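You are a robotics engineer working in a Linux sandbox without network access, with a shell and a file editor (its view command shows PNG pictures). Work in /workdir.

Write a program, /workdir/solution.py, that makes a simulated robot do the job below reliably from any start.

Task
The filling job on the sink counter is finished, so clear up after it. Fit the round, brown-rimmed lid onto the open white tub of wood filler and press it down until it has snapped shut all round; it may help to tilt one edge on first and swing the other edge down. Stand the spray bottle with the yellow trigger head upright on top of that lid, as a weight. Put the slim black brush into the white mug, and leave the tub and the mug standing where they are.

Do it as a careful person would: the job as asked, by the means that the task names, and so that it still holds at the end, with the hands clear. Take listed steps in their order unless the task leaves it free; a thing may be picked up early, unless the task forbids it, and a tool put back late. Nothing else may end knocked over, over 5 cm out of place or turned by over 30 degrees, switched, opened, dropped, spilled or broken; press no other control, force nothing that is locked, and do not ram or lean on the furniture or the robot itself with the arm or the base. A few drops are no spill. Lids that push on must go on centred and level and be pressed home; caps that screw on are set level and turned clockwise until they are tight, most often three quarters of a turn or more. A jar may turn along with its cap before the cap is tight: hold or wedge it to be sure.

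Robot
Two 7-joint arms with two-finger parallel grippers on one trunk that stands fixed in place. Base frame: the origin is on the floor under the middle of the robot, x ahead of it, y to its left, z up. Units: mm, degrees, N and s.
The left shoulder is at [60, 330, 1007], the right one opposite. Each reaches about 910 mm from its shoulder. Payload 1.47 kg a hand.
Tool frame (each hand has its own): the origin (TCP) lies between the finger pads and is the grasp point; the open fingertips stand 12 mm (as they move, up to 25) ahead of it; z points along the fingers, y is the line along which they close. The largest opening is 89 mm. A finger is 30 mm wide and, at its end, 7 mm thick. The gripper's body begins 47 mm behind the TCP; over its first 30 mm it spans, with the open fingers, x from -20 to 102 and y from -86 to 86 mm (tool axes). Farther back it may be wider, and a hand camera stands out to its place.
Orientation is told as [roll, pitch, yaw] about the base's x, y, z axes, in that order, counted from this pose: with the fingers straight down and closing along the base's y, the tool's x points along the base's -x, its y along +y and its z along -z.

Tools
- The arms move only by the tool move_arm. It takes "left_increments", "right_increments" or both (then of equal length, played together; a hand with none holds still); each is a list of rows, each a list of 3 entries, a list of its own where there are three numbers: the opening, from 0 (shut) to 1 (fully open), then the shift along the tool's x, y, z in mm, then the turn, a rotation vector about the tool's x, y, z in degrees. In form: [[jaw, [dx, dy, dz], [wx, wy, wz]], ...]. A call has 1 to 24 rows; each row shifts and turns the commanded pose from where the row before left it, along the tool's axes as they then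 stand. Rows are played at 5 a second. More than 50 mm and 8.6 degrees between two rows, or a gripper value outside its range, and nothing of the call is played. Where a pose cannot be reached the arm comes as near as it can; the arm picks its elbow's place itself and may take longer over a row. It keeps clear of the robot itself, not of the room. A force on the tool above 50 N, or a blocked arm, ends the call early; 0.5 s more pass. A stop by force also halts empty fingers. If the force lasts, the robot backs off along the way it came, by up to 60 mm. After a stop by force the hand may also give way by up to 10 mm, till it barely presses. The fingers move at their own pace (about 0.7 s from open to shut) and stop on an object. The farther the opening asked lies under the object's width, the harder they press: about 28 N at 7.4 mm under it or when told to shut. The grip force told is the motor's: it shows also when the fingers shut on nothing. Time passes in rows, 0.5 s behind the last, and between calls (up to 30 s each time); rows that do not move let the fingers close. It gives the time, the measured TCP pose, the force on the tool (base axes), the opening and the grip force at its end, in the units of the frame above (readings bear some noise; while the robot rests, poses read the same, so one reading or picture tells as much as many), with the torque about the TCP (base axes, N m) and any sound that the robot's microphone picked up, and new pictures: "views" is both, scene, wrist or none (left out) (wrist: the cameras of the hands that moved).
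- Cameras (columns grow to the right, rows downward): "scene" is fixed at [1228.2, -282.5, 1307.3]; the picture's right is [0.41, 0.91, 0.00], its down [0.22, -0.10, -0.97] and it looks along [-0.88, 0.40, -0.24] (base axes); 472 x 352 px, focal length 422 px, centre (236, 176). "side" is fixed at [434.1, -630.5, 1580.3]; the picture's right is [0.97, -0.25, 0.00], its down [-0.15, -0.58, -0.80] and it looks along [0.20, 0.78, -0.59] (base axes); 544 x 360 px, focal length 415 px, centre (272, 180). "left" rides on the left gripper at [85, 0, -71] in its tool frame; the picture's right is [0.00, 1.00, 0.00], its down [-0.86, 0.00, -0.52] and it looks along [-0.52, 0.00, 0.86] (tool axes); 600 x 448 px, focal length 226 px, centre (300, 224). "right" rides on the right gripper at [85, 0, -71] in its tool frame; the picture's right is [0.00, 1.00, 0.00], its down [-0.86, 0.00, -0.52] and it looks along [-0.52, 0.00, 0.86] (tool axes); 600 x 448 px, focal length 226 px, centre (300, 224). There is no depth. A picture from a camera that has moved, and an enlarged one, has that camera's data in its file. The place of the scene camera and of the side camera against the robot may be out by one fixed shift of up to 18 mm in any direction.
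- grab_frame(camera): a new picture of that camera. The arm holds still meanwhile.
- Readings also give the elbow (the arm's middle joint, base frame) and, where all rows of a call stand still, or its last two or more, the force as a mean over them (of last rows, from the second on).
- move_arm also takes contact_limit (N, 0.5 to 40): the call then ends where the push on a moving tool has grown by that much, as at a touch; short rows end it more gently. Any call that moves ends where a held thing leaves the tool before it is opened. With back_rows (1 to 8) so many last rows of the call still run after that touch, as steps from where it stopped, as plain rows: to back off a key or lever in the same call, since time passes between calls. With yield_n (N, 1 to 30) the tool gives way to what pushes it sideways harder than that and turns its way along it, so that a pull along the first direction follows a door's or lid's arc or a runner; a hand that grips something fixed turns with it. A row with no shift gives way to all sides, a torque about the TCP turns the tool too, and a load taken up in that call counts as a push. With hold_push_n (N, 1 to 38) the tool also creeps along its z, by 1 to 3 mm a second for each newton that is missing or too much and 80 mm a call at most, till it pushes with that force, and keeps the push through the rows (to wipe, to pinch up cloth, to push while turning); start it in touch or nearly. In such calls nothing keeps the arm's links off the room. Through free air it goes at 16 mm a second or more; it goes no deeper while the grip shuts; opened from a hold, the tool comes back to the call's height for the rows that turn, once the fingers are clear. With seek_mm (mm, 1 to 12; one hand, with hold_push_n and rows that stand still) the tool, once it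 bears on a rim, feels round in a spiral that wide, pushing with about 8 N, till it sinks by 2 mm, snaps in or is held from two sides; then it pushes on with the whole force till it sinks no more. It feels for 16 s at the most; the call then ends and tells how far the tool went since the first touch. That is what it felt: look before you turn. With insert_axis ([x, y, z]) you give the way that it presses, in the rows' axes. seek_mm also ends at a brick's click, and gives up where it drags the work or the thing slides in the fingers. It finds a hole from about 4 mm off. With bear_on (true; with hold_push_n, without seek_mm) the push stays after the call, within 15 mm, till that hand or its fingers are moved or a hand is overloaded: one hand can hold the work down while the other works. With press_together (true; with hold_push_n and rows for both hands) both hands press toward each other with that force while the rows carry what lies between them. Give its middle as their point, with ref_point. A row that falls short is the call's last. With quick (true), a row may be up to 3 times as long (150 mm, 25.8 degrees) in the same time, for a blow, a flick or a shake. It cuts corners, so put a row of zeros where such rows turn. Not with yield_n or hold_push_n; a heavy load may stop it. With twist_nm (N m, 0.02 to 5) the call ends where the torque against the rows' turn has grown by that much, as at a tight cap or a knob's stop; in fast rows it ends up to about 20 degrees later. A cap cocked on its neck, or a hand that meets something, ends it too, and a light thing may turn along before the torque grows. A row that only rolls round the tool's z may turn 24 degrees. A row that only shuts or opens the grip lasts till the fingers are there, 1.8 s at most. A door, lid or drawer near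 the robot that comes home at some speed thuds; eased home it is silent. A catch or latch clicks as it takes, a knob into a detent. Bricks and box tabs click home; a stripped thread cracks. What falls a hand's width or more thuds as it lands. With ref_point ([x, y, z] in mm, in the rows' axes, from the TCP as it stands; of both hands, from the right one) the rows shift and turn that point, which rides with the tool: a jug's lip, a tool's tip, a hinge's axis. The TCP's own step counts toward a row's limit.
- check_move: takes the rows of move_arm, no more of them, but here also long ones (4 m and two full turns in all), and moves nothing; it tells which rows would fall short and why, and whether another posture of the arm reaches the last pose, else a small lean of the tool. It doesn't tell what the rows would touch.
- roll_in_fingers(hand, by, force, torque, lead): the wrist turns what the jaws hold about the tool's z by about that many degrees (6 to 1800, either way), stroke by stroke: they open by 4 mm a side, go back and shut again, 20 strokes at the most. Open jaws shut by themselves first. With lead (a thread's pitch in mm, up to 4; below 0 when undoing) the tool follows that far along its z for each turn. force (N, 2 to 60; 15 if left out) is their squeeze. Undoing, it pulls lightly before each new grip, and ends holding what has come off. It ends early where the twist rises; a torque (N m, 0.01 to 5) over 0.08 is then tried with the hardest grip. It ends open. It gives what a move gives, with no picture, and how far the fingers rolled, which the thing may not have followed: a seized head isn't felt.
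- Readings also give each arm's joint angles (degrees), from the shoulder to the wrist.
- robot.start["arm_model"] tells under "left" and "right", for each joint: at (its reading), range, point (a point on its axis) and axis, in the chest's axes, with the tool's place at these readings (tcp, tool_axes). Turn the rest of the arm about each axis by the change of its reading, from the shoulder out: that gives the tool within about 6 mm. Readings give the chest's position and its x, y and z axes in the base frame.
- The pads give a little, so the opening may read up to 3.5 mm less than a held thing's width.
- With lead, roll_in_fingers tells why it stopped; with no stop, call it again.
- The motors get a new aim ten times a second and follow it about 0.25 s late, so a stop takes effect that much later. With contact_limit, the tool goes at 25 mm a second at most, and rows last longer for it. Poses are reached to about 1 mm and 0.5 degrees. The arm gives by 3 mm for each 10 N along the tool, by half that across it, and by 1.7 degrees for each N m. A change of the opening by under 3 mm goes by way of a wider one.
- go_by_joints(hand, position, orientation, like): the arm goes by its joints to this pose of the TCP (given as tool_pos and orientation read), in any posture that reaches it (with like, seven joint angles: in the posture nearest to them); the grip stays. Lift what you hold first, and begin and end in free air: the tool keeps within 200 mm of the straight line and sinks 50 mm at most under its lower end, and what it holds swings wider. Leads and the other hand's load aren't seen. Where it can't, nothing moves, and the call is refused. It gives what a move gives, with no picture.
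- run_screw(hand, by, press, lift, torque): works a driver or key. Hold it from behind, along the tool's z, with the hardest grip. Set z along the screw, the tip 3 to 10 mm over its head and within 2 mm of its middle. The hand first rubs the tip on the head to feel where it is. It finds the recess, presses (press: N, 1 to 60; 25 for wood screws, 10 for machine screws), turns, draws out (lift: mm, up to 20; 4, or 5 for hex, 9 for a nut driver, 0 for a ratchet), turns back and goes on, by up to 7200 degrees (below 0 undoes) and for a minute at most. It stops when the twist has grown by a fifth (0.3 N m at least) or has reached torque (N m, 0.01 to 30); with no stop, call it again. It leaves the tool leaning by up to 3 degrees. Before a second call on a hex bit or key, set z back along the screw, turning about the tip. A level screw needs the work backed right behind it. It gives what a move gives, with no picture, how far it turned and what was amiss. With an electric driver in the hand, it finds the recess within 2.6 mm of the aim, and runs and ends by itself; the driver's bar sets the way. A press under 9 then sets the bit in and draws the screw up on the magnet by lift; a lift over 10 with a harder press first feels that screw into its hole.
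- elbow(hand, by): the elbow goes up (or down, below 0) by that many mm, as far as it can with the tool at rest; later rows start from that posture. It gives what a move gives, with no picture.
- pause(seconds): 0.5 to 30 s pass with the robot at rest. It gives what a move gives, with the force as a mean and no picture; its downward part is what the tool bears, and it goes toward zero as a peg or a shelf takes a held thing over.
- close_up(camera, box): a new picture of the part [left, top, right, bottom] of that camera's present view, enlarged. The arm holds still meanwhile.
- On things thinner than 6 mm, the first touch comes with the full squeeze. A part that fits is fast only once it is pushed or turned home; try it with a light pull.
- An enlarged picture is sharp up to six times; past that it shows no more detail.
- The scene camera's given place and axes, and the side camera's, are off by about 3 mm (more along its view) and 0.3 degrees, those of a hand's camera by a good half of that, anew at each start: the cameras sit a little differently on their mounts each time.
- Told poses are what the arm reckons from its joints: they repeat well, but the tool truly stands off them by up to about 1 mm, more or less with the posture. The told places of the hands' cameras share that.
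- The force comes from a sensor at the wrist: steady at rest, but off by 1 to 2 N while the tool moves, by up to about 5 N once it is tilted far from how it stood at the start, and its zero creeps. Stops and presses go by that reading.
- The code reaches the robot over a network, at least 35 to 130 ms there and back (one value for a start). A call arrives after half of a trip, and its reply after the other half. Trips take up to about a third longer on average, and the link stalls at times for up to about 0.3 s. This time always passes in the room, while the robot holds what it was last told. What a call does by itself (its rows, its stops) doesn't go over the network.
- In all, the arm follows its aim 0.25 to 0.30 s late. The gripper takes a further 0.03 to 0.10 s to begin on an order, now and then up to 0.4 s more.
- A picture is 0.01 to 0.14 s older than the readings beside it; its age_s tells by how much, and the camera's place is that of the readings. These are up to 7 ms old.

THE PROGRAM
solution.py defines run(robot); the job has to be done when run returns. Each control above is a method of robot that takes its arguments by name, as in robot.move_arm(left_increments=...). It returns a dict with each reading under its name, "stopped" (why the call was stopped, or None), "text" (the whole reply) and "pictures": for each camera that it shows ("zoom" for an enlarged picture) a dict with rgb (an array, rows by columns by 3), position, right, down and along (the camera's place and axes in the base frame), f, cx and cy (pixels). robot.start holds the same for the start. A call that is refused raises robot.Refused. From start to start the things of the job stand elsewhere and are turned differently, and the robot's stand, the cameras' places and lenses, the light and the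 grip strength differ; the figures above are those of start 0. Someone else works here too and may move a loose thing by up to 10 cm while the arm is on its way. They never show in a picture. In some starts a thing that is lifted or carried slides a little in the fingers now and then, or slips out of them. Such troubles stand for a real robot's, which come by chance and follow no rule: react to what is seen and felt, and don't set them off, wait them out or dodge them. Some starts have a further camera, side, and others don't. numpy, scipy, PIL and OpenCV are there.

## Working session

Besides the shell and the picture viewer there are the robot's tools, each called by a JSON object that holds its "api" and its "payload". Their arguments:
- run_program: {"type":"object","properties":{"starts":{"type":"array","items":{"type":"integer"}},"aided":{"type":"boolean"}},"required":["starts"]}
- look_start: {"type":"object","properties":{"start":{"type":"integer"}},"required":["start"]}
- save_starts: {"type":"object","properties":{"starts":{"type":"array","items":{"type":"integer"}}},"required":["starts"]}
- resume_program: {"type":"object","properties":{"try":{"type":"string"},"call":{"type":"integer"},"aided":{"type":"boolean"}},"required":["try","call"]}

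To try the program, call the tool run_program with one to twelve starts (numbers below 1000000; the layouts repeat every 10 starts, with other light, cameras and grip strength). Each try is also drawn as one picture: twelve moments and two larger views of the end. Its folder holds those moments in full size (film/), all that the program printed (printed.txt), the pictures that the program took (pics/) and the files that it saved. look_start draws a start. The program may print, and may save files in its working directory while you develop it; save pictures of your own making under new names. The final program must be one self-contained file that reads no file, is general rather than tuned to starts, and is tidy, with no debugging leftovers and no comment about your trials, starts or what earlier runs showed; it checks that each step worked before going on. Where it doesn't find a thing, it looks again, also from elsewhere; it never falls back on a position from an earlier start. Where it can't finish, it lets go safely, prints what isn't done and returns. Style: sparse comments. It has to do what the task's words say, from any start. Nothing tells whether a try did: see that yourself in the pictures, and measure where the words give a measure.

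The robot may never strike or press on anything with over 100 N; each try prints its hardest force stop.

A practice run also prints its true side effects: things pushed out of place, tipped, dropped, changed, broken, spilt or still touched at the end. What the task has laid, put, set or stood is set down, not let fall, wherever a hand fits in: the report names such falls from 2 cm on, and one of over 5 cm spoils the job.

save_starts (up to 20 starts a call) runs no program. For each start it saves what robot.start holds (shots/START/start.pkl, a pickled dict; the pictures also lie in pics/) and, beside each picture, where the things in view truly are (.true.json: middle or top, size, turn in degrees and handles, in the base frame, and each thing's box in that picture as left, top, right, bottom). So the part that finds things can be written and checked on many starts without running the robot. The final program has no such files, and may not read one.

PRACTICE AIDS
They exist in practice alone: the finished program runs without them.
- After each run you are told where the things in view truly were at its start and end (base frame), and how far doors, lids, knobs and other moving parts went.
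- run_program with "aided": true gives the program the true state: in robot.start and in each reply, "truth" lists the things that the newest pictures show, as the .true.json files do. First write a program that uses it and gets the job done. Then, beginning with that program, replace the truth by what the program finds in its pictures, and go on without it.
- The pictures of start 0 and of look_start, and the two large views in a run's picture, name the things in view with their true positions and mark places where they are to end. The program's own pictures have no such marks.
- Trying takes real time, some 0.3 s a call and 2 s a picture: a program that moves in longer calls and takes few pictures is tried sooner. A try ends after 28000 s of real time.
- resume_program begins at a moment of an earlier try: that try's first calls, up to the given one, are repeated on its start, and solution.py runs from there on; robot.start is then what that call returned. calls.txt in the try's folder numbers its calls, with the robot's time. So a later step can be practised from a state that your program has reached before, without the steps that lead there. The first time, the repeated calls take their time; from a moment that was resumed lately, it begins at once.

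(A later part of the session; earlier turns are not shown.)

```bash
cd /workdir && cat src/d_motion.py src/e_ways.py
```

```text
# ---------------------------------------------------------------- motion

class Stop:
    """A pose on a way, with the opening, the load and the things it may touch on the way to it."""

    def __init__(self, pos, rot, opening, touch=(), load=None):
        self.pose, self.opening, self.touch, self.load = (pos, rot), opening, tuple(touch), load


class Load:
    """A held thing, as points in the tool frame."""

    def __init__(self, name, points, pose):
        self.name, self.points = name, (points - pose[0]) @ pose[1]


class Way:
    """One way to do a step: its stops, a cost, and whatever the step wants to keep with it."""

    def __init__(self, arm, stops, cost=0.0, **notes):
        self.arm, self.stops, self.cost, self.posture = arm, stops, cost, None
        self.__dict__.update(notes)


class Arm:
    def __init__(self, robot, room, hand):
        self.robot, self.room, self.hand = robot, room, hand
        self.chain = Chain(robot.start, hand)
        self.other = self.load = self.held_width = None
        self.random = np.random.default_rng(0)
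        self.read(robot.start)
        self.aim, self.asked = (self.pos, self.rot), min(self.opening, MAX_OPENING)

    def read(self, reply):
        self.reply = reply
        for sound in re.findall(r"\b(snap|pop)\b", reply["text"].partition("heard:")[2].partition("\n")[0]):
            self.room.sound = sound
        self.pos = np.array(reply[self.hand + "_tool_pos"], float)
        self.rot = Rotation.from_euler("xyz", reply[self.hand + "_orientation"], degrees=True).as_matrix() @ TOOL_DOWN
        self.force = np.array(reply[self.hand + "_ft_force"], float)
        self.moment = np.array(reply[self.hand + "_moment"], float) * 1000
        self.opening = reply[self.hand + "_opening"]
        self.posture = np.radians(reply[self.hand + "_joint angles"])
        return reply

    # Clearance

    def bulk(self):
        """Balls that cover this arm, its hand and its load as they stand."""
        centres = self.chain.balls(self.posture[None])[0][0]
        extra = np.array([[0, 0, -115], [0, 0, -65], [0, 0, 0], [92, 0, -78]])
        radii = [70, 60 + 0.35 * self.opening, 28 + 0.4 * self.opening, 32]
        if self.load:
            extra = np.vstack([extra, self.load.points[::3]])
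            radii += [20] * len(self.load.points[::3])
        return np.vstack([centres, self.pos + extra @ self.rot.T]), np.concatenate([Chain.RADII, radii])

    def solids(self):
        """Convex sets of points that cover the arm and its hand."""
        ball = unit(box_points((-1, -1, -1), (1, 1, 1), 1))
        balls = [centre + ball * radius for centre, radius in zip(self.chain.balls(self.posture[None])[0][0], Chain.RADII)]
        links = [np.vstack(balls[i:i + 2]) for i in (0, 1, 2, 3, 4, 5, 6, 8, 9)]
        return links + [self.pos + part @ self.rot.T for part in hand_solids(self.opening)]

    def other_distance(self, points):
        centres, radii = self.other.bulk()
        flat = points.reshape(-1, 3)
        squares = (flat ** 2).sum(1)[:, None] - 2 * flat @ centres.T + (centres ** 2).sum(1)
        return (np.sqrt(np.maximum(squares, 0)) - radii).min(1).reshape(points.shape[:-1]) - 10

    def hand_clearance(self, pos, rot, opening, touch=(), load=None):
        held = (load.name,) if load else ()
        body, fingers = hand_points(round(opening))
        parts = [(body, held), (fingers, touch + held)] + ([(load.points, touch + held)] if load else [])
        least = np.full(len(pos), np.inf)
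        for points, skip in parts:
            placed = pos[:, None] + points @ rot.transpose(0, 2, 1)
            least = np.minimum(least, self.room.distance(placed, skip).min(1))
            least = np.minimum(least, self.other_distance(placed[:, ::3]).min(1))
        return least

    def link_clearance(self, q, load=None):
        centres, tcp, tool = self.chain.balls(q)
        outer, radii = centres[:, 3:], Chain.RADII[3:]
        skip = (load.name,) if load else ()
        least = (np.minimum(self.room.distance(outer, skip), self.other_distance(outer)) - radii).min(1)
        hand = tcp[:, None] + np.array([[0, 0, -250], [0, 0, -100], [0, 0, -10], [92, 0, -78]]) @ tool.transpose(0, 2, 1)
        gaps = np.linalg.norm(hand[:, :, None] - centres[:, None, :4], axis=3) - Chain.RADII[:4]
        least = np.minimum(least, (gaps - np.array([60, 70, 50, 35])[:, None]).min((1, 2)))
        fold = np.linalg.norm(hand[:, 1:, None] - centres[:, None, 4:6], axis=3) - Chain.RADII[4:6]
        return np.minimum(least, (fold - np.array([62, 50, 35])[:, None]).min((1, 2)))

    def clearance(self, q):
        """Room around the whole arm as it is now equipped, in these postures."""
        tcp, tool = self.chain.forward(q)[:2]
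        return np.minimum(self.link_clearance(q, self.load) + 15,
                          self.hand_clearance(tcp, tool, max(self.asked, self.opening), (), self.load))

    # Planning

    def trace(self, stops):
        """The poses along the stops, and the hand's least clearance on them."""
        poses, least = [], np.inf
        for before, stop in zip([None] + stops, stops):
            part = between(before.pose, stop.pose, 30, 10) if before else [stop.pose]
            pos, rot = (np.array(column) for column in zip(*part))
            least = min(least, self.hand_clearance(pos, rot, stop.opening, stop.touch, stop.load).min())
            poses += part
        return poses, least

    def rate(self, ways, from_here):
        """Give each way its best first posture and a worth; -inf where the arm cannot follow it."""
        seeds = self.posture[None] if from_here else np.vstack([self.posture, self.chain.seeds(self.random, 11)])
        owner = np.repeat(np.arange(len(ways)), len(seeds))
        longest = max(len(way.poses) for way in ways)
        padded = [way.poses + way.poses[-1:] * (longest - len(way.poses)) for way in ways]
        pos = np.array([[pose[0] for pose in poses] for poses in padded])
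        rot = np.array([[pose[1] for pose in poses] for poses in padded])
        q, fine = self.chain.solve(np.tile(seeds, (len(ways), 1)), pos[owner, 0], rot[owner, 0], 30)
        first, room, slack = q, np.full(len(q), 40.0), np.full(len(q), 25.0)
        held = next((stop.load for stop in ways[0].stops if stop.load), None)
        for i in range(longest):
            q, first, owner, room, slack = (a[fine] for a in (q, first, owner, room, slack))
            if not len(q):
                break
            before = q
            q, fine = self.chain.solve(q, pos[owner, i], rot[owner, i], 5)
            room, slack = np.minimum(room, self.link_clearance(q, held)), np.minimum(slack, self.chain.slack(q))
            fine &= (room > 0) & (slack > 2) & (np.abs(q - before).max(1) < 0.6)
        for way in ways:
            way.worth = -np.inf
        for i in np.nonzero(fine[:len(q)])[0]:
            way = ways[owner[i]]
            worth = way.merit + 0.5 * room[i] + 0.8 * slack[i] - 1.5 * length(first[i] - self.posture)
            if worth > way.worth:
                way.worth, way.posture = worth, first[i]

    def route(self, goal):
        """Postures to pass on a free way to the goal, or None."""
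        start = self.posture
        near = np.minimum(self.clearance(np.array([start, goal])) - 3, 30)

        def free(path):
            q = np.vstack([np.linspace(a, b, math.ceil(np.abs(b - a).max() / 0.06) + 1) for a, b in zip(path, path[1:])])
            need = np.minimum(near[0] + 40 * np.abs(q - start).max(1), near[1] + 40 * np.abs(q - goal).max(1))
            need = np.minimum(need, 30)
            return all((self.clearance(q[part]) >= need[part]).all() for part in (slice(None, None, 6), slice(None)))

        def backed(q):
            tcp, tool = self.chain.forward(np.tile(q, (24, 1)))[:2]
            shift = self.random.uniform(0, 1, (24, 3)) * [160, 220, 150]
            home = unit(at(self.chain.shoulder - tcp[0], 0))
            tcp = tcp - tool[:, :, 2] * shift[:, :1] + UP * shift[:, 1:2] + home * shift[:, 2:]
            moved, fine = self.chain.solve(np.tile(q, (24, 1)), tcp, tool, 12)
            return [p for p in moved[fine] if free([q, p])] + [q]

        if free([start, goal]):
            return [goal]
        outs, ins = backed(start), backed(goal)
        for spread in (0.0, 0.3, 0.6, 1.0):
            paths = []
            for _ in range(60):
                a, b = outs[self.random.integers(len(outs))], ins[self.random.integers(len(ins))]
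                via = np.clip((a + b) / 2 + self.random.normal(0, spread, 7), self.chain.low + 0.1, self.chain.high - 0.1)
                paths.append([start, a, via, b, goal] if spread else [start, a, b, goal])
            for path in sorted(paths, key=lambda path: np.linalg.norm(np.diff(path, axis=0), axis=1).sum()):
                if free(path):
                    return path[1:]
        return None

    # Acting

    def travel(self, path, pose):
        """Go through the postures, in hops short enough to keep to the planned way, and end at the pose."""
        hops = []
        for a, b in zip([self.posture] + path, path):
            hops += list(np.linspace(a, b, math.ceil(np.abs(b - a).max() / 0.9) + 1)[1:])
        for hop in hops:
            pos, rot = (part[0] for part in self.chain.forward(hop[None])[:2])
            try:
                reply = self.read(self.robot.go_by_joints(hand=self.hand, position=pos.tolist(),
                                                          orientation=orientation(rot), like=np.degrees(hop).tolist()))
            except self.robot.Refused:
                tcp, tool = self.chain.forward(np.linspace(self.posture, hop, 8)[1:])[:2]
                self.move(*zip(tcp, tool))
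                continue
            self.aim = (pos, rot)
            self.check_hold()
            if reply["stopped"] or length(self.pos - pos) > 5:
                self.aim = (self.pos, self.rot)
                raise Failed(f"the {self.hand} arm was stopped on its way")
        if length(self.aim[0] - pose[0]) > 0.7 or angle_between(self.aim[1], pose[1]) > 0.3:
            self.move(pose)

    def play(self, poses, step, degrees, **options):
        """Send the hand along the poses; tells whether it went all the way."""
        way = []
        for pose in poses:
            way += between(way[-1] if way else self.aim, pose, step, degrees)
        for i in range(0, len(way), 24):
            part = [self.aim] + way[i:i + 24]
            rows = [[self.asked / MAX_OPENING, (a[1].T @ (b[0] - a[0])).tolist(),
                     Rotation.from_matrix(a[1].T @ b[1]).as_rotvec(degrees=True).tolist()] for a, b in zip(part, part[1:])]
            reply = self.read(self.robot.move_arm(**{self.hand + "_increments": rows}, **options))
            self.check_hold()
            if reply["stopped"] or "out of reach" in reply["text"] or length(self.pos - part[-1][0]) > 40:
                self.aim = (self.pos, self.rot)
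                return False
            self.aim = part[-1]
        return True

    def move(self, *poses, step=30, degrees=7):
        if not self.play(poses, step, degrees):
            raise Failed(f"the {self.hand} hand did not get there ({self.reply['stopped'] or 'out of reach'})")

    def shift(self, by, step=30):
        self.move((self.aim[0] + by, self.aim[1]), step=step)

    def feel(self, by, limit=2.0, step=1.5):
        """Shift until something is met; tells whether it was."""
        start, rot = self.aim
        if self.play([(start + by, rot)], step, 5, contact_limit=limit):
            return False
        if not self.reply["stopped"]:
            raise Failed(f"the {self.hand} hand is at the end of its reach")
        self.aim = (start + unit(by) * (unit(by) @ (self.pos - start)), rot)
        return True

    def grip(self, opening):
        self.asked = float(opening)
        self.play([self.aim], 1, 1)
        return self.opening

    def take(self, load, least, most, put_back):
        """Shut the fingers on a thing of about this width; put_back() is to undo that after a mishap."""
        before, tare = self.asked, self.weigh()
        if not least < self.grip(0) < most:
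            self.grip(before)
            self.shift(-self.aim[1][:, 2] * 45, step=10)
            raise Failed(f"the fingers did not close on the {load.name}")
        load.put_back, load.tare = put_back, tare
        self.load, self.held_width = load, self.opening

    def check_hold(self):
        if self.load and self.opening < self.held_width * 0.4:
            name, self.load, self.aim = self.load.name, None, (self.pos, self.rot)
            self.play([(self.pos + UP * 25 - self.rot[:, 2] * 25, self.rot)], 12, 5)
            raise Failed(f"the {name} slipped out of the fingers")

    def release(self, opening):
        self.load = None
        self.grip(opening)

    def weigh(self):
        """The steady force and moment on the tool, in its own axes."""
        self.read(self.robot.pause(seconds=0.6))
        self.check_hold()
        return np.array([self.force, self.moment]) @ self.rot


def best_ways(ways, need=6.0, from_here=False, enough=6):
    """The ways that are free and within reach, best first; the poorer ones are left out once there are enough."""
    for way in ways:
        way.poses, clearance = way.arm.trace(way.stops)
        way.merit = min(clearance, 25) * 1.5 - way.cost if clearance >= need else -np.inf
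    ways = sorted((way for way in ways if way.merit > -np.inf), key=lambda way: -way.merit)
    good = []
    for i in range(0, len(ways), 60):
        for arm in {way.arm.hand: way.arm for way in ways[i:i + 60]}.values():
            arm.rate([way for way in ways[i:i + 60] if way.arm is arm], from_here)
        good += [way for way in ways[i:i + 60] if way.worth > -np.inf]
        if len(good) >= enough and max(way.worth for way in good) > ways[i:i + 60][-1].merit + 28:
            break
    return sorted(good, key=lambda way: -way.worth)


def begin(ways, what, need=6.0, least=-np.inf):
    """Take the best way that can be got to, and go to its first stop."""
    for way in [way for way in best_ways(ways, need)[:8] if way.worth > least]:
        arm, first = way.arm, way.stops[0]
        if not arm.load and first.opening < arm.asked - 1:
            arm.grip(first.opening)
        path = arm.route(way.posture)
        if path:
            arm.travel(path, first.pose)
            if not arm.load and first.opening > arm.asked + 1:
                arm.grip(first.opening)
            return way
    raise Failed(f"no free way to {what}")


# ---------------------------------------------------------------- ways to do the steps

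LID_INSET = 18.0  # how far the lid's middle stays on the counter while its rim overhangs
PINCH = np.array([0.0, 0.0, LID_R + 25 - 20])  # the lid's middle in the hand that pinches its rim
CARRY, HOVER = 120.0, 55.0  # the lid's height over the tub on the way there, and while the two are lined up
HOOKED = 12.0  # the lid's tilt on the tub when the fingers let go
STEEPEST = 42.0  # the most that the lid may droop in the fingers and still be hooked on
NECK_H, NECK_WIDTH, NECK_AHEAD = 184.0, 49.0, 10.0
BOTTLE_GAP = 85.0  # the carried bottle's height over the lid; it may slide this far before its head catches
CENTRED = 16.0  # the bottle's foot is wholly on the lid within this of its middle
BRUSH_GAP = 26.0
END_GRIPS = ((1, 136, 0), (1, 118, 4), (-1, BRUSH_L - BRUSH_HEAD - 4, 15))  # the head goes in first where it can
ANY_GRIPS = END_GRIPS + ((1, 90, 0), (1, 60, 0), (-1, 15, 4), (-1, 45, 0), (-1, 75, 0))


def facing(arm, point):
    """The level direction from the arm's shoulder to the point."""
    return unit(at(point - arm.chain.shoulder, 0))


def tip_offset(rot, opening=0.0):
    """From a spot on a level surface to the TCP, when the fingertips stand on it."""
    reach = tip_reach(opening)
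    corners = np.array([[x, y * (opening / 2 + 7), reach] for x in (-15, 15) for y in (-1, 1)]) @ rot.T
    return -corners[corners[:, 2] < corners[:, 2].min() + 2].mean(0) * [1, 1, 0] - UP * corners[:, 2].min()


def camera_pose(eye, target, roll=0.0):
    """The tool pose that puts its camera at eye, with the target in the free part of the picture."""
    along = unit(target - eye)
    right = turn(along, roll) @ unit(np.cross(UP, along))
    along = turn(right, -12) @ along
    rot = np.array([right, np.cross(along, right), along]).T @ CAMERA_AXES
    rot = Rotation.from_matrix(rot).as_matrix()
    return eye - rot @ CAMERA_PLACE, rot


def fingertip_ways(arms, spots, touch, lift=45.0):
    """Ways to come down on the first spot with shut fingers and pass over the others."""
    ways = []
    for arm, lean, yaw in itertools.product(arms, (0, 15, 30), range(-90, 91, 30)):
        out = facing(arm, spots[0])
        rot = turn(np.cross(UP, out), -lean) @ turn(UP, azimuth(out) + yaw) @ TOOL_DOWN
        offset = tip_offset(rot)
        stops = [Stop(spots[0] + offset + UP * lift, rot, 0)] + [Stop(spot + offset, rot, 0, touch) for spot in spots]
        stops.append(Stop(spots[-1] + offset + UP * lift, rot, 0, touch))
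        ways.append(Way(arm, stops, 0.3 * lean + 0.03 * abs(yaw), offset=offset))
    return ways


def hooked_pose(tub, rot, middle, droop, tilt, over, high):
    """The hand's pose with the lid tilted and its far edge at the tub's far rim.

    middle is where the lid's middle would be in the tool frame without its droop about the pinched rim.
    """
    ahead, across = rot[:, 2], np.cross(UP, rot[:, 2])
    rim = tub + ahead * (TUB_R + over) + UP * (TUB_H + high) - turn(across, tilt) @ ahead * (TUB_R + LID_R)
    tipped = turn(across, max(tilt - droop, 0))
    return rim - tipped @ (rot @ middle - ahead * LID_R), tipped @ rot


def lid_ways(arms, room, lid):
    """Ways to pinch the overhanging rim of a lid at this place, roll it over if it is upturned, and hook it on the tub."""
    counter, tub, ways = room.counter, room.things["tub"], []
    rolls = ((90, 180), (-90, 180)) if room.upturned else ((0,),)
    for arm, side, slant, swing, roll in itertools.product(arms, (-1, 1), range(-28, 29, 7), (0, -25, 25), rolls):
        ahead = turn(UP, slant) @ counter.inward
        rot = tool_axes(ahead, np.cross(UP, ahead) * side)
        pos = lid + UP * (LID_H / 2 + 0.5) - rot @ PINCH
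        load = Load("lid", np.vstack([ring(lid, LID_R), ring(lid + UP * LID_H, LID_R)]), (pos, rot))
        end = turn(UP, swing) @ turn(ahead, roll[-1]) @ rot
        above = hooked_pose(tub, end, PINCH, 0, 0, 0, CARRY)
        high = at(pos + counter.inward * 50, above[0][2])
        stops = [Stop(pos - ahead * 50, rot, 30, ["lid"]), Stop(pos, rot, 30, ["lid"]),
                 Stop(pos + UP * 25, rot, 10, ["counter"], load),
                 *[Stop(high, turn(ahead, angle) @ rot, 10, (), load) for angle in dict.fromkeys((0, *roll))],
                 Stop(*above, 10, (), load), Stop(*hooked_pose(tub, end, PINCH, 0, 20, 12, 0), 10, ["tub"], load),
                 Stop(*hooked_pose(tub, end, PINCH, 0, HOOKED, -55, 12), 17, ["tub", "lid"])]
        ways.append(Way(arm, stops, 0.15 * abs(slant) + 0.1 * abs(swing), back=(pos, turn(ahead, roll[-1]) @ rot)))
    return ways


def nudge_ways(arms, lid, out, far):
    """Ways to push the lid's rim so far in from the side out, with the flank of the shut fingers."""
    ways = []
    for arm, lean, roll, side in itertools.product(arms, (0, 15, 30, 45), range(-30, 31, 15), (1, -1)):
        rot = turn(out, roll) @ turn(np.cross(UP, out), -lean) @ tool_axes(-UP, out * side)
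        pos = lid + UP * 4 + out * (LID_R + lean / 15) + rot @ [15 * side, 0, -15]
        stops = [Stop(pos + out * 12 + UP * 45, rot, 0), Stop(pos + out * 12, rot, 0, ["lid", "tub"]),
                 Stop(pos - out * far, rot, 0, ["lid", "tub"])]
        ways.append(Way(arm, stops, 0.5 * lean + 0.1 * abs(roll)))
    return ways


def bottle_ways(arms, room, goal):
    """Ways to take the bottle by its neck, best with its head across the fingers, and stand it on the goal."""
    foot, ways = room.things["bottle"], []
    points = np.vstack([ring(foot + UP * h, BOTTLE_R, 8) for h in (0, 75, 150, 260)])
    aside = max(np.vstack([ring(np.zeros(3), 12), ring(np.zeros(3), 30)]), key=lambda by: min(
        room.distance(points + by + UP * 15, ("bottle", "counter")).min(), 20) - 0.05 * length(foot + by - goal) - 0.2 * length(by))
    for arm, slant, dip, swing in itertools.product(arms, range(-60, 61, 15), (0, 15), range(-60, 61, 20)):
        level = turn(UP, slant) @ facing(arm, foot)
        ahead = turn(np.cross(UP, level), dip) @ level
        rot = tool_axes(ahead, UP)
        pos = foot + UP * NECK_H - ahead * NECK_AHEAD
        load = Load("bottle", points, (pos, rot))
        spin = turn(UP, azimuth(facing(arm, goal)) + swing - azimuth(level))
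        end, high = goal + spin @ (pos - foot), max(goal[2] - foot[2], 0) + BOTTLE_GAP
        stops = [Stop(pos - level * 85, rot, 76), Stop(pos, rot, 76, ["bottle"]),
                 Stop(pos + UP * 15 + aside, rot, 48, ["counter", "wall", "lid", "tub", "mug", "brush"], load),
                 Stop(pos + UP * high + aside, rot, 48, (), load),
                 Stop(end + UP * BOTTLE_GAP, spin @ rot, 48, (), load), Stop(end, spin @ rot, 48, ["lid", "tub"], load),
                 Stop(end - spin @ level * 85, spin @ rot, 76, ["bottle"])]
        ways.append(Way(arm, stops, 0.1 * dip + 0.06 * angle_between(spin, np.eye(3)) + 25 * (level @ room.trigger) ** 4))
    return ways


def brush_grip(room, end, grip, lean, roll, side):
    """The pose that pinches the brush no farther than grip mm from the end that goes in first."""
    axis = room.brush_axis * end
    rot = turn(axis, roll) @ turn(np.cross(UP, axis), -lean) @ tool_axes(-UP, axis * side)
    spot = at(room.things["brush"] + axis * (BRUSH_L / 2 - grip + 10 * math.tan(math.radians(lean))), room.counter.top + 1)
    corner = np.array([-15 * side, 0, tip_reach(BRUSH_GAP)])
    return spot + UP * (BRUSH_GAP / 2 + 7) * abs(rot[2, 1]) - rot @ corner, rot


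def brush_load(room, end, pose):
    """The brush in the hand; its first point is the end that goes in first."""
    return Load("brush", room.things["brush"] + np.linspace(0.5, -0.5, 7)[:, None] * room.brush_axis * end * BRUSH_L, pose)


def brush_pick_ways(arms, room, grips):
    """Ways to pinch the brush and lift it; a grip is the end that goes first, how far from it, and a cost."""
    ways = []
    for arm, (end, grip, cost), lean, roll, side in itertools.product(arms, grips, range(0, 61, 15), (-6, 0, 6), (1, -1)):
        pos, rot = brush_grip(room, end, grip, lean, roll, side)
        load = brush_load(room, end, (pos, rot))
        back = unit(UP - rot[:, 2])
        stops = [Stop(pos + back * 55, rot, BRUSH_GAP), Stop(pos, rot, BRUSH_GAP, ["brush", "counter"]),
                 Stop(pos + back * 25, rot, 10, ["counter", "mug", "tub", "wall"], load)]
        cost += 0.15 * abs(lean - 15) + 2 * abs(roll)
        ways.append(Way(arm, stops, cost, grip=(end, grip, lean, roll, side), load=load))
    return ways


def brush_shift_ways(room, pick):
    """Ways to go on from a pick and lay the brush down in the open."""
    (pos, rot), lifted, ways = pick.stops[1].pose, pick.stops[2].pose[0], []
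    for far, bearing in itertools.product((50, 90, 130), range(0, 360, 30)):
        by = heading(bearing) * far
        points = pos + by + pick.load.points @ rot.T
        free = min(room.distance(points, ("brush", "counter")).min(), 2 * room.counter.margin(points).min(), 90)
        onward = room.thing_distance("tub", np.linspace(points.mean(0), room.things["mug"], 9)).min()
        stops = [Stop(lifted + by, rot, 10, ["mug", "tub"], pick.load), Stop(pos + by, rot, 10, ["counter"], pick.load)]
        if free > 30:
            ways.append(Way(pick.arm, pick.stops + stops, 0.05 * far - 0.5 * (free + min(onward, 60)), grip=pick.grip, by=by))
    return ways


def brush_drop_ways(arm, mug, load):
    """Ways to lower the held brush aslant until its end is on the mug's floor."""
    tip, axis, ways = load.points[0], unit(load.points[0] - load.points[-1]), []
    for bearing, roll in itertools.product(range(0, 360, 30), range(0, 360, 45)):
        level = heading(bearing)
        slanted = turn(np.cross(UP, level), 66) @ level
        rot = tool_axes(slanted, turn(slanted, roll) @ -level) @ tool_axes(axis, UP).T
        if rot[2, 2] > 0.1 or rot[:, 2] @ facing(arm, mug) < -0.3:
            continue
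        pos = mug + level * 14 + UP * 7 - rot @ tip
        stops = [Stop(pos + UP * (MUG_H + 25) - level * 20, rot, 10, (), load), Stop(pos, rot, 10, ["mug", "counter"], load),
                 Stop(pos - rot[:, 2] * 45 + UP * 15, rot, 22, ["mug", "brush"])]
        ways.append(Way(arm, stops, 0.04 * min(roll, 360 - roll)))
    return ways


def brush_carry_ways(arm, mug, load, lead):
    """Ways to go on from the stops in lead straight to the mug, with the brush over the counter, and into it."""
    (pos, rot), tip, ways = lead[-1].pose, load.points[0], []
    away = at(pos + rot @ tip - mug, 0)
    beside = mug + away * min(1, 85 / length(away)) + UP * (MUG_H + 22)
    rise = Stop(pos + UP * max(0, mug[2] + (70 if length(away) > 90 else MUG_H + 10) - (pos + rot @ tip)[2]), rot, 10, ["mug"], load)
    for way in brush_drop_ways(arm, mug, load):
        turns = [rot] + [pose[1] for pose in between((pos, rot), (pos, way.stops[0].pose[1]), 1, 10)]
        for via in (turns[len(turns) // 2], turns[-1]):
            ways.append(Way(arm, lead + [rise, Stop(beside - via @ tip, via, 10, (), load)] + way.stops, way.cost + 0.8 * len(turns)))
    return ways


def watch_ways(arm, target, distances=(150, 220, 290), heights=(380, 450)):
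    """Places near the arm's shoulder from which its camera sees the target, and above it between the open fingers."""
    out, ways = facing(arm, target), []
    aside = np.cross(UP, out) * (1 if arm.hand == "left" else -1)
    for reach, wide, high in itertools.product(distances, (-140, -70, 0, 70), heights):
        eye = at(arm.chain.shoulder + out * reach + aside * wide, target[2] + high)
        ways.append(Way(arm, [Stop(*camera_pose(eye, target), MAX_OPENING)], -0.08 * wide + 0.02 * reach))
    return ways


def glance_ways(arm, bearing):
    """Ways to turn the hand about where it is, so that its camera looks down along the bearing."""
    eye, ways = arm.pos + arm.rot @ CAMERA_PLACE, []
    for short, roll, rise in itertools.product((0, 0.25, 0.5), (0, -20, 20), (0, 50)):
        place = at(eye, max(eye[2], arm.chain.shoulder[2] + 320 + rise))
        pose = camera_pose(place, place + heading(bearing * (1 - short)) - UP * 0.85, roll)
        ways.append(Way(arm, [Stop(arm.pos, arm.rot, arm.asked), Stop(*pose, arm.asked)], 60 * short + 0.3 * abs(roll)))
    return ways
```

```bash
cd /workdir && cat devlog.py sol_dev.py summ.py dset.py t_brush.py t_held2.py; ls runs | tail -30
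```

```text
"""Development wrapper: logs what the real eyes find against the truth (aided) and dumps the looks."""
import sys,os,pickle,time
sys.path.insert(0,'/workdir')
import lib
from devworld import *
LOG=open('log.txt','w')
def log(*a): print(*a,file=LOG,flush=True)
class Spy:
    def __init__(s,robot): s._r=robot; s.start=robot.start; s.Refused=robot.Refused; s.T={}; s.fresh={}; s.clock=0; s.n=0; s.pics=[]; s.take(robot.start)
    def take(s,rep):
        t={t['name']:t for t in rep.get('truth') or []}; s.T.update(t); s.fresh.update(t); s.clock=rep.get('clock',s.clock)
    def __getattr__(s,k):
        f=getattr(s._r,k)
        def g(**kw):
            rep=f(**kw); s.take(rep); s.n+=1
            if k in('close_up','grab_frame'): s.pics.append((kw['camera'],dict(list(rep['pictures'].values())[0])))
            heard=rep['text'].partition('heard:')[2].split('\n')[0]
            if heard: log('    heard',s.n,heard)
            if rep.get('stopped') and 'contact_limit' not in kw: log('    STOP',s.n,rep['stopped'])
            return rep
        return g
def foot(t,name):
    r=Room(); set_truth(r,{NAMES[name]:t}); p=r.things[name]
    if name=='lid': p[2]=t['centre'][2]-4.7
    return p
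class LogEyes(Eyes):
    k=0
    def look(self,points,skip):
        self.robot.pics=[]; views=Eyes.look(self,points,skip); self.k+=1
        pics={c:{**p,'rgb':cv2.imencode('.jpg',p['rgb'],[1,93])[1]} for c,p in self.robot.pics}
        state={h:dict(pos=a.pos,rot=a.rot,opening=a.opening,posture=a.posture,load=a.load and (a.load.name,a.load.points)) for h,a in self.arms.items()}
        pickle.dump(dict(label=(skip+('handle',))[0],pics=pics,truth=dict(self.robot.fresh),arms=state,things=dict(self.room.things),axis=self.room.brush_axis,offsets=dict(self.offsets),counter=(self.room.counter.corner,self.room.counter.degrees)),open('look_%03d.pkl'%self.k,'wb'))
        return views
    def spot(self,name,views,middle,reach):
        t0=time.process_time(); s=Eyes.spot(self,name,views,middle,reach); t=self.robot.fresh.get(NAMES[name]); self.robot.fresh={}
        err=''
        if s and s.low_side is not None: log('    askew',s.x)
        if s and t:
            e=s.foot-foot(t,name); err='err %s%s'%(e,' BAD' if length(e)>7 and s.merit>LIKELY else '')+(' yaw %.0f'%((s.degrees-t['yaw']+180)%360-180) if name=='brush' else '')+(' tilt %d'%t['tilt'] if t['tilt']>1 else '')
        log('  %.0fs #%d L%d'%(self.robot.clock,self.robot.n,self.k),name,reach,s and '%s moved %.0f merit %.2f'%(s.foot,length((s.foot-middle)[:2]),s.merit),s and ' '.join('%s%d/%d'%(v.camera[:2],q[1]*100,q[0]*100) for v,q in zip(views,s.shares)),err,'%.1fs'%(time.process_time()-t0))
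        return s
    def survey(self):
        self.log={}; ok=Eyes.survey(self)
        for k,s in self.log.items():
            t=self.robot.T.get(NAMES[k]); log('survey',k,s and (s.foot,round(s.merit,2),t and s.foot-foot(t,k)))
        log('offsets',self.offsets); return ok
    def place_counter(self):
        Eyes.place_counter(self); log('counter',self.room.counter.corner,round(self.room.counter.degrees,1))
    def held_lid(self,arm):
        self.robot.fresh={}
        try: r=Eyes.held_lid(self,arm)
        except Failed as e: r=e
        x,sh,vs,parts,_=self.log; T=self.robot.fresh; err='tilt %s'%T.get('lid',{}).get('tilt')
        if len(x)>4 and 'lid' in T and NAMES['tub'] in T:
            (o,(p,R)),_=parts(x); tub=foot(T[NAMES['tub']],'tub'); err='rel err %s true rel %s tilt %d'%((p+R[:,2]*LID_H/2-at(x[4:],self.room.counter.top))-(T['lid']['centre']-tub),T['lid']['centre']-tub,T['lid']['tilt'])
        log('  %.0fs #%d L%d'%(self.robot.clock,self.robot.n,self.k),'held_lid',r,x,' '.join(v.camera[:2]+','.join('%d/%d'%tuple(u[::-1]*100) for u in q) for v,q in zip(vs,sh)),err)
        if isinstance(r,Failed): raise r
        return r
    def held_brush(self,arm):
        self.robot.fresh={}; r=Eyes.held_brush(self,arm); t=self.robot.fresh.get(NAMES['brush'])
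        log('  %.0fs #%d L%d'%(self.robot.clock,self.robot.n,self.k),'held_brush %.2f %d'%self.log,t and (t['centre']-arm.pos)@arm.rot-arm.load.points[3]); return r
    def find_handle(self):
        Eyes.find_handle(self); log('  handle',self.room.handle is not None and round(azimuth(self.room.handle)),self.robot.T.get(NAMES['mug'],{}).get('yaw'))
    def brush_in_mug(self):
        r=Eyes.brush_in_mug(self); log('  %.0fs #%d L%d'%(self.robot.clock,self.robot.n,self.k),'brush_in_mug',r,'%.2f'%self.log); return r
def dev_run(robot):
    spy=Spy(robot); lib.Eyes=LogEyes
    def both(*a):
        log('>> %.0fs #%d'%(spy.clock,spy.n),*a)
        if not (a and isinstance(a[0],str) and a[0] in ('rim','pressed','swing','down','lowered','brush','in mug') or str(a[0]).startswith('Done')): print('%.0fs #%d'%(spy.clock,spy.n),*a)
    lib.print=both
    pickle.dump({k:v for k,v in robot.start.items() if k!='pictures'},open('start.pkl','wb'))
    lib.run(spy); print('end %.0fs'%spy.clock,spy.n,'calls')
import sys
sys.path.insert(0,'/workdir')
from devlog import dev_run
def run(robot):
    dev_run(robot)
import sys,glob,re
for r in sorted(glob.glob('/workdir/runs/'+sys.argv[1]+'*')):
    L=open(r+'/log.txt').read().splitlines(); print('==',r.split('/')[-1])
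    for l in L:
        m=re.search(r'merit (\d\.\d\d)',l); mv=re.search(r'moved (\d+)',l); t=re.search(r'held_lid.*tilt (\d+)',l); hb=re.search(r'held_brush (\S+) (-?\d+)',l)
        sw=re.search(r'swing \[\s*(\S+)\s+(\S+)',l); dn=re.search(r'down \[\s*\S+\s+\S+\s+(-?[\d.]+)',l)
        if 'BAD' in l or 'STOP' in l or (m and float(m[1])<0.7) or 'None None' in l or (t and int(t[1])>14) or ('held_lid' in l and 'held_lid True' not in l) or (hb and (abs(int(hb[2]))>3 or float(hb[1])<0.5)) or 'brush_in_mug False' in l or ('heard' in l and 'snap' not in l) or (sw and abs(float(sw[1]))+abs(float(sw[2]))>12) or (dn and float(dn[1])>8) or (l.startswith('>>') and not re.search(r'#\d+ (rim|pressed|swing|down|lowered|brush \(|in mug|Done)',l)):
            print(re.sub(r' +',' ',l)[:170])
import pickle,glob,cv2,numpy as np,functools
from devworld import *
RUNS=sorted(glob.glob('/workdir/runs/022_start[1235]')+glob.glob('/workdir/runs/023_start*')+glob.glob('/workdir/runs/015_start*'))
def load(f,decode=True):
    d=pickle.load(open(f,'rb'))
    if decode:
        for p in d['pics'].values(): p['rgb']=cv2.imdecode(p['rgb'],1)
    d['file']=f; return d
def looks(label,runs=None):
    for r in runs or RUNS:
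        for f in sorted(glob.glob(r+'/look_*.pkl')):
            d=load(f,False)
            if d['label']==label: yield f
def true_foot(d,name):
    t=d['truth'].get(NAMES[name])
    if not t: return None
    r=Room(); set_truth(r,{NAMES[name]:t}); p=r.things[name]
    if name=='lid': p[2]=t['centre'][2]-4.7
    return p
import tools_truth as tt, os
@functools.lru_cache(None)
def start_of(run): return pickle.load(open(run+'/start.pkl','rb'))
def world(d):
    S=start_of(os.path.dirname(d['file'])); room=Room(); arms=[Arm(Fake(S),room,h) for h in HANDS]
    for a in arms:
        st=d['arms'][a.hand]; a.pos,a.rot,a.opening,a.posture=st['pos'],st['rot'],st['opening'],st['posture']
        if st['load']: a.load=Load(st['load'][0],np.zeros((1,3)),(a.pos,a.rot)); a.load.points=st['load'][1]
    arms[0].other,arms[1].other=arms[1],arms[0]
    room.things.update(d['things']); room.brush_axis=d['axis']
    for k in list(room.things):
        p=true_foot(d,k)
        if p is not None: room.things[k]=p
    return room,arms
def views_of(d,name,cams=None):
    room,arms=world(d); out=[]
    skip={'lid':('lid','tub'),'tub':('lid','tub')}.get(name,(name,))
    for c,p in d['pics'].items():
        if cams and c not in cams: continue
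        v=View(p,c,2.0 if c in HANDS else 10.0); v.hide(arms[0].solids()+arms[1].solids()+room.solids(skip)); out.append(v)
    return out
def true_pose(d,name):
    p=true_foot(d,name)
    if p is None: return None
    t=d['truth'][NAMES[name]]; yaw=t['yaw']+(180 if name=='bottle' else 0)
    if t['tilt']>1 or any(a['load'] and a['load'][0]==name for a in d['arms'].values()): return None
    out={'lid':lid_outline,'tub':tub_outline,'mug':mug_outline,'bottle':bottle_outline,'brush':brush_outline}[name]
    if name=='lid' and p[2]>1000: out=shut_outline
    if name=='lid': p[2]=945 if p[2]<1000 else t['foot_top_z'][0]+.3
    if name=='brush' and t['foot_top_z'][0]>950: return None
    return out,p,yaw
def draw(v,outline,pose,size=(450,336),text=''):
    im=v.rgb.copy(); pr=Probes(v,outline,pose); off,clear,seen=pr.measure(1.5); px=pr.place(pr.points,.8)
    im[v.nearest<pr.range]=(im[v.nearest<pr.range]*.6+[0,0,100]).astype(np.uint8)
    for p,n,o,c,s,no in zip(px,pr.normals,off,clear,seen,pr.noise):
        if abs(p).max()>3000: continue
        col=(0,255,0) if c>.5 and abs(o)<1.7*no else (255,0,0) if s else (120,120,255)
        cv2.line(im,tuple(np.int32((p-.5)*16)),tuple(np.int32((p-.5+n*5)*16)),col,1,cv2.LINE_AA,4)
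    im=cv2.resize(im,size,interpolation=cv2.INTER_AREA); cv2.putText(im,text,(3,14),0,.45,(255,255,0)); return im
def sheet(ims,n=4,f='/workdir/pics/m.png'):
    ims=list(ims); ims+=[ims[0]*0]*(-len(ims)%n)
    cv2.imwrite(f,np.vstack([np.hstack(ims[i:i+n]) for i in range(0,len(ims),n)])[...,::-1])
from dset import *
import sys,time,lib
class E(Eyes):
    def __init__(s,room): s.room=room
def views_cal(d,name):
    vs=views_of(d,name)
    for v in vs:
        if v.camera in d['offsets']: v.eye=v.eye-d['offsets'][v.camera]; v.doubt=4.
    return vs
if __name__=='__main__':
  n=bad=0; M=[]
  for r in sorted(glob.glob('/workdir/runs/'+sys.argv[1])):
    if not os.path.exists(r+'/start.pkl'): continue
    for f in looks('brush',[r]):
        d=load(f); t=d['truth'].get(NAMES['brush'])
        if not t or t['centre'][2]>955 or any(a['load'] and a['load'][0]=='brush' for a in d['arms'].values()) or not d['pics']: continue
        room,arms=world(d); room.counter=Counter(*d['counter']); p=true_foot(d,'brush')
        vs=views_cal(d,'brush')
        if max(v.scale(p) for v in vs)<1.3: continue
        for sub in (vs,[v for v in vs if v.camera!='side']):
            s=E(room).spot('brush',sub,p+[3,-2,0],16); n+=1
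            yaw=s and (s.degrees-t['yaw']+180)%360-180; b=s and s.outline.keywords['bristles']; M.append(s.merit if s else 0)
            wrong=not s or abs(yaw)>5 or b!=((0,-1,0) if t['tilt']<10 else (0,0,-1)) or length((s.foot-p)[:2])>7
            bad+=wrong
            if wrong or t['tilt']>10: print(f[14:-4],len(sub),t['tilt'],'WRONG' if wrong else '',s and (round(s.merit,2),b,round(yaw),(s.foot-p).round(0)))
  print(n,bad,np.percentile(M,[2,10,50,90]))
from dset import *
import time,sys
def eyes_at(d):
    room,arms=world(d); room.counter=Counter(*d['counter']); room.things.update(d['things'])
    E=Eyes.__new__(Eyes); E.room=room; E.arms={a.hand:a for a in arms}; E.offsets=dict(d['offsets'])
    E.look=lambda points,skip:[E.view(c,p,skip) for c,p in d['pics'].items() if c not in sys.argv[2:]]
    return E
for run in sorted(glob.glob('runs/'+sys.argv[1])):
    for f in sorted(glob.glob(run+'/look_*.pkl')):
        d=pickle.load(open(f,'rb'))
        if d['label']!='lid' or not any(a['load'] and a['load'][0]=='lid' for a in d['arms'].values()): continue
        d=load(f); E=eyes_at(d); arm=[a for a in E.arms.values() if a.load][0]; t0=time.time(); T=d['truth']['lid']; tub=true_foot(d,'tub')
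        try: r=E.held_lid(arm)
        except Failed as e: r=e
        x,sh,vs,parts,_=E.log; p,R=parts(x)[0][1]; c=p+R[:,2]*LID_H/2
        print(run[5:],f[-7:-4],r,x[:4],T['tilt'],'%.2f'%merit_of(sh[:,0]),'rel err',len(x)>4 and (c-at(x[4:],945))-(T['centre']-tub),'%.1fs'%(time.time()-t0))
040_start103
040_start104
040_start105
041_start101
042_start44
043_start44
044_start45
045_start101
045_start105
045_start56
045_start57
045_start58
045_start59
046_start56
047_start56
048_start56
049_start56
050_start56
051_start101
051_start105
051_start56
051_start59
051_start60
051_start61
051_start62
051_start63
051_start64
051_start65
051_start66
051_start67
```

```bash
cd /workdir && grep -H "held_brush" runs/*/log.txt | sed 's/runs\///; s/\/log.txt//' | cut -c1-150; cat devworld.py | head -60
```

```text
025_start20:  483s #304 L42 held_brush 1.04 0 [ 1.  -6.6  0.6]
026_start21:  383s #365 L54 held_brush 0.63 6 [-1.6 -6.7  3.4]
026_start21:  389s #376 L56 held_brush 0.67 0 [-2.7 -6.3  3.7]
026_start22:  314s #269 L33 held_brush 0.75 9 [ 1.2 -7.2  2.9]
026_start22:  320s #279 L35 held_brush 0.94 0 [ 1.5 -5.1  2.5]
026_start24:  334s #284 L39 held_brush 1.36 0 [3.2 7.5 0.4]
026_start27:  634s #1089 L218 held_brush 1.08 6 [ 1.7 -6.1 -3. ]
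026_start27:  640s #1100 L220 held_brush 1.04 0 [ 0.3 -6.1 -1.7]
026_start33:  311s #270 L33 held_brush 1.33 9 [-2.1 -8.1  2. ]
026_start33:  315s #279 L35 held_brush 1.58 0 [-2.2 -7.6  2.5]
026_start35:  326s #282 L35 held_brush 1.74 0 [-3.2 -5.   0.1]
035_start10:  341s #330 L43 held_brush 1.96 0 [ 1.   5.4 -2. ]
035_start21:  341s #308 L39 held_brush 1.55 3 [-2.3 -6.   2.8]
035_start27:  376s #341 L42 held_brush 0.82 -3 [-3.9  5.5  1.8]
035_start36:  356s #317 L40 held_brush 1.07 0 [-2.5 -6.7  0.5]
035_start4:  304s #283 L36 held_brush 1.60 0 [-3.5 -6.4 -0.6]
036_start2:  299s #366 L66 held_brush 1.17 6 None
036_start2:  304s #375 L68 held_brush 1.46 0 None
036_start41:  305s #312 L41 held_brush 1.15 0 [ 0.6 -5.2  0.3]
036_start43:  303s #269 L33 held_brush 1.68 0 [-0.4 -7.   0.4]
036_start44:  280s #279 L37 held_brush 1.20 -15 [0.5 7.3 2.6]
036_start44:  284s #287 L39 held_brush 1.14 3 [-0.9  7.   5.2]
036_start45:  318s #284 L35 held_brush 0.89 0 [-1.  -7.3 -0.8]
036_start48:  303s #284 L35 held_brush 0.85 0 [-0.6  6.6  3.3]
045_start56:  604s #639 L104 held_brush 0.75 0 [1.8 6.5 0.1]
045_start57:  319s #301 L38 held_brush 0.94 0 [-1.1  5.4  0.8]
045_start58:  325s #338 L47 held_brush 0.64 0 [-5.2 -4.9  3.6]
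045_start59:  352s #482 L92 held_brush 1.63 0 [1.6 5.7 0.7]
051_start105:  1628s #1415 L125 held_brush 1.70 0 [-2.  -5.7 -0.9]
051_start56:  1636s #1427 L124 held_brush -0.04 0 [17.5  1.3 51.3]
051_start59:  1737s #1444 L132 held_brush 0.97 0 [-2.5 -7.6  0.7]
051_start60:  1610s #1429 L125 held_brush 0.88 0 [ 2.1  7.2 -0. ]
051_start61:  1938s #1567 L127 held_brush 0.61 0 [-2.2 -6.6  1.2]
051_start62:  1834s #1573 L129 held_brush 0.85 0 [-2.8 -6.   0.2]
051_start63:  1929s #1631 L134 held_brush 1.66 0 [-1.3 -7.3 -0.3]
051_start64:  1581s #1366 L130 held_brush 0.51 0 [-3.4 -6.6 -0.4]
051_start65:  1842s #1571 L129 held_brush 1.41 0 [-0.1 -4.9 -0.8]
051_start66:  1774s #1525 L133 held_brush 0.64 30 [-1.9 -5.8 -3.6]
051_start66:  1779s #1533 L135 held_brush 0.61 -15 [ 2.3 -6.5  1.8]
051_start66:  1784s #1542 L137 held_brush 1.00 3 [ 1.5 -6.7  1.2]
051_start67:  1614s #1392 L123 held_brush 1.02 0 [0.5 7.3 0.7]
from lib import *
CORN={0:(435,-319),1:(432,-385),2:(405,-359),3:(400,-355),4:(94,-535),5:(403,-356),6:(403,-354),7:(470,-357),8:(372,-390),9:(401,-356)}
BOT={0:(662,207),1:(617,182),2:(611,188),3:(572,175),4:(615,-320),5:(624,175),6:(630,169),7:(695,175),8:(590,138),9:(578,181)}
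NAMES={'lid':'lid','tub':'wood filler tub','mug':'enamel mug','bottle':'spray bottle of green cleaner','brush':'black detail brush'}
def set_truth(room,T):
    for k,n in NAMES.items():
        if n in T:
            room.things[k]=at(T[n]['centre'],T[n]['foot_top_z'][0])
            if k=='mug': room.things[k]-=heading(T[n]['yaw'])*15
            if k=='brush': room.brush_axis=heading(T[n]['yaw']); room.things[k][2]=950; room.things[k]+=np.cross(UP,room.brush_axis)*6.8-room.brush_axis*3.5
def make(robot,T):
    room=Room(); b=np.array(T[NAMES['bottle']]['centre'][:2])
    k=min(BOT,key=lambda k:length(b-BOT[k]))
    room.counter=Counter(at(CORN[k],945),-90.2 if k==4 else -45.2); set_truth(room,T)
    arms=[Arm(robot,room,h) for h in HANDS]; arms[0].other,arms[1].other=arms[1],arms[0]
    return room,arms
class Fake:
    def __init__(s,start): s.start=start
def park(arm):
    sg=1 if arm.hand=='left' else -1
    q,ok=arm.chain.solve(arm.posture[None],np.array([200,sg*480,1300.]),turn(UP,sg*30)@TOOL_DOWN,30)
    arm.posture=q[0]; p,R=arm.chain.forward(q)[:2]; arm.pos,arm.rot=p[0],R[0]; arm.aim=(p[0],R[0])
import devlib
np.set_printoptions(precision=1,suppress=True)
def tr(reply): return {t['name']:t for t in reply['truth']}
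def ring(c,r,n=12): return np.array([c+heading(a)*r for a in np.arange(0,360,360/n)])
def snap(robot,P,r,label,cams=('scene','side'),names=('lid','tub')):
    for c in cams:
        if c in robot.start['pictures']:
            pic=robot.start['pictures'][c]; u=devlib.proj(pic,P); H,W=pic['rgb'].shape[:2]; s=pic['f']*r/((np.asarray(P)-pic['position'])@pic['along'])
            sx=min(s*W/H,W/2); sy=sx*H/W
            cx=np.clip(u[0],sx,W-sx); cy=np.clip(u[1],sy,H-sy)
            rep=robot.close_up(camera=c,box=[int(cx-sx),int(cy-sy),int(cx+sx),int(cy+sy)])
    T=tr(rep)
    print(label,[(n,T[NAMES[n]]['centre'],T[NAMES[n]]['tilt'],T[NAMES[n]]['foot_top_z']) for n in names if NAMES[n] in T])
    return T
def extra(rep):
    return [l for l in rep['text'].split('\n') if not l.startswith(('left_','right_','clock','chest','left joints','right joints'))]
def rest(arm):
    sg=1 if arm.hand=='left' else -1
    begin([Way(arm,[Stop(np.array([x,sg*y,1300.]),turn(UP,sg*yaw)@TOOL_DOWN,arm.asked)]) for x in (200,280) for y in (330,420,500) for yaw in (0,30)],'rest',25)
def tip_ways(arms,points,lift=35,touch=('lid',)):
    ways=[]
    for arm in arms:
        out=unit(at(points[0]-arm.chain.shoulder,0))
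        for lean in (0,15,30):
            for yaw in range(-90,91,30):
                R=turn(np.cross(UP,out),-lean)@turn(UP,azimuth(out)+yaw)@TOOL_DOWN
                low=max(np.array([[x,y,24.8] for x in(-15,15) for y in (-7,7)])@-R[2]); off=-R[:,2]*24.8; off[2]=low
                st=[Stop(points[0]+off+UP*lift,R,0)]+[Stop(p+off,R,0,touch) for p in points]+[Stop(points[-1]+off+UP*lift,R,0,touch)]
                ways.append(Way(arm,st,lean*.3+abs(yaw)*.03,off=off))
    return ways
```

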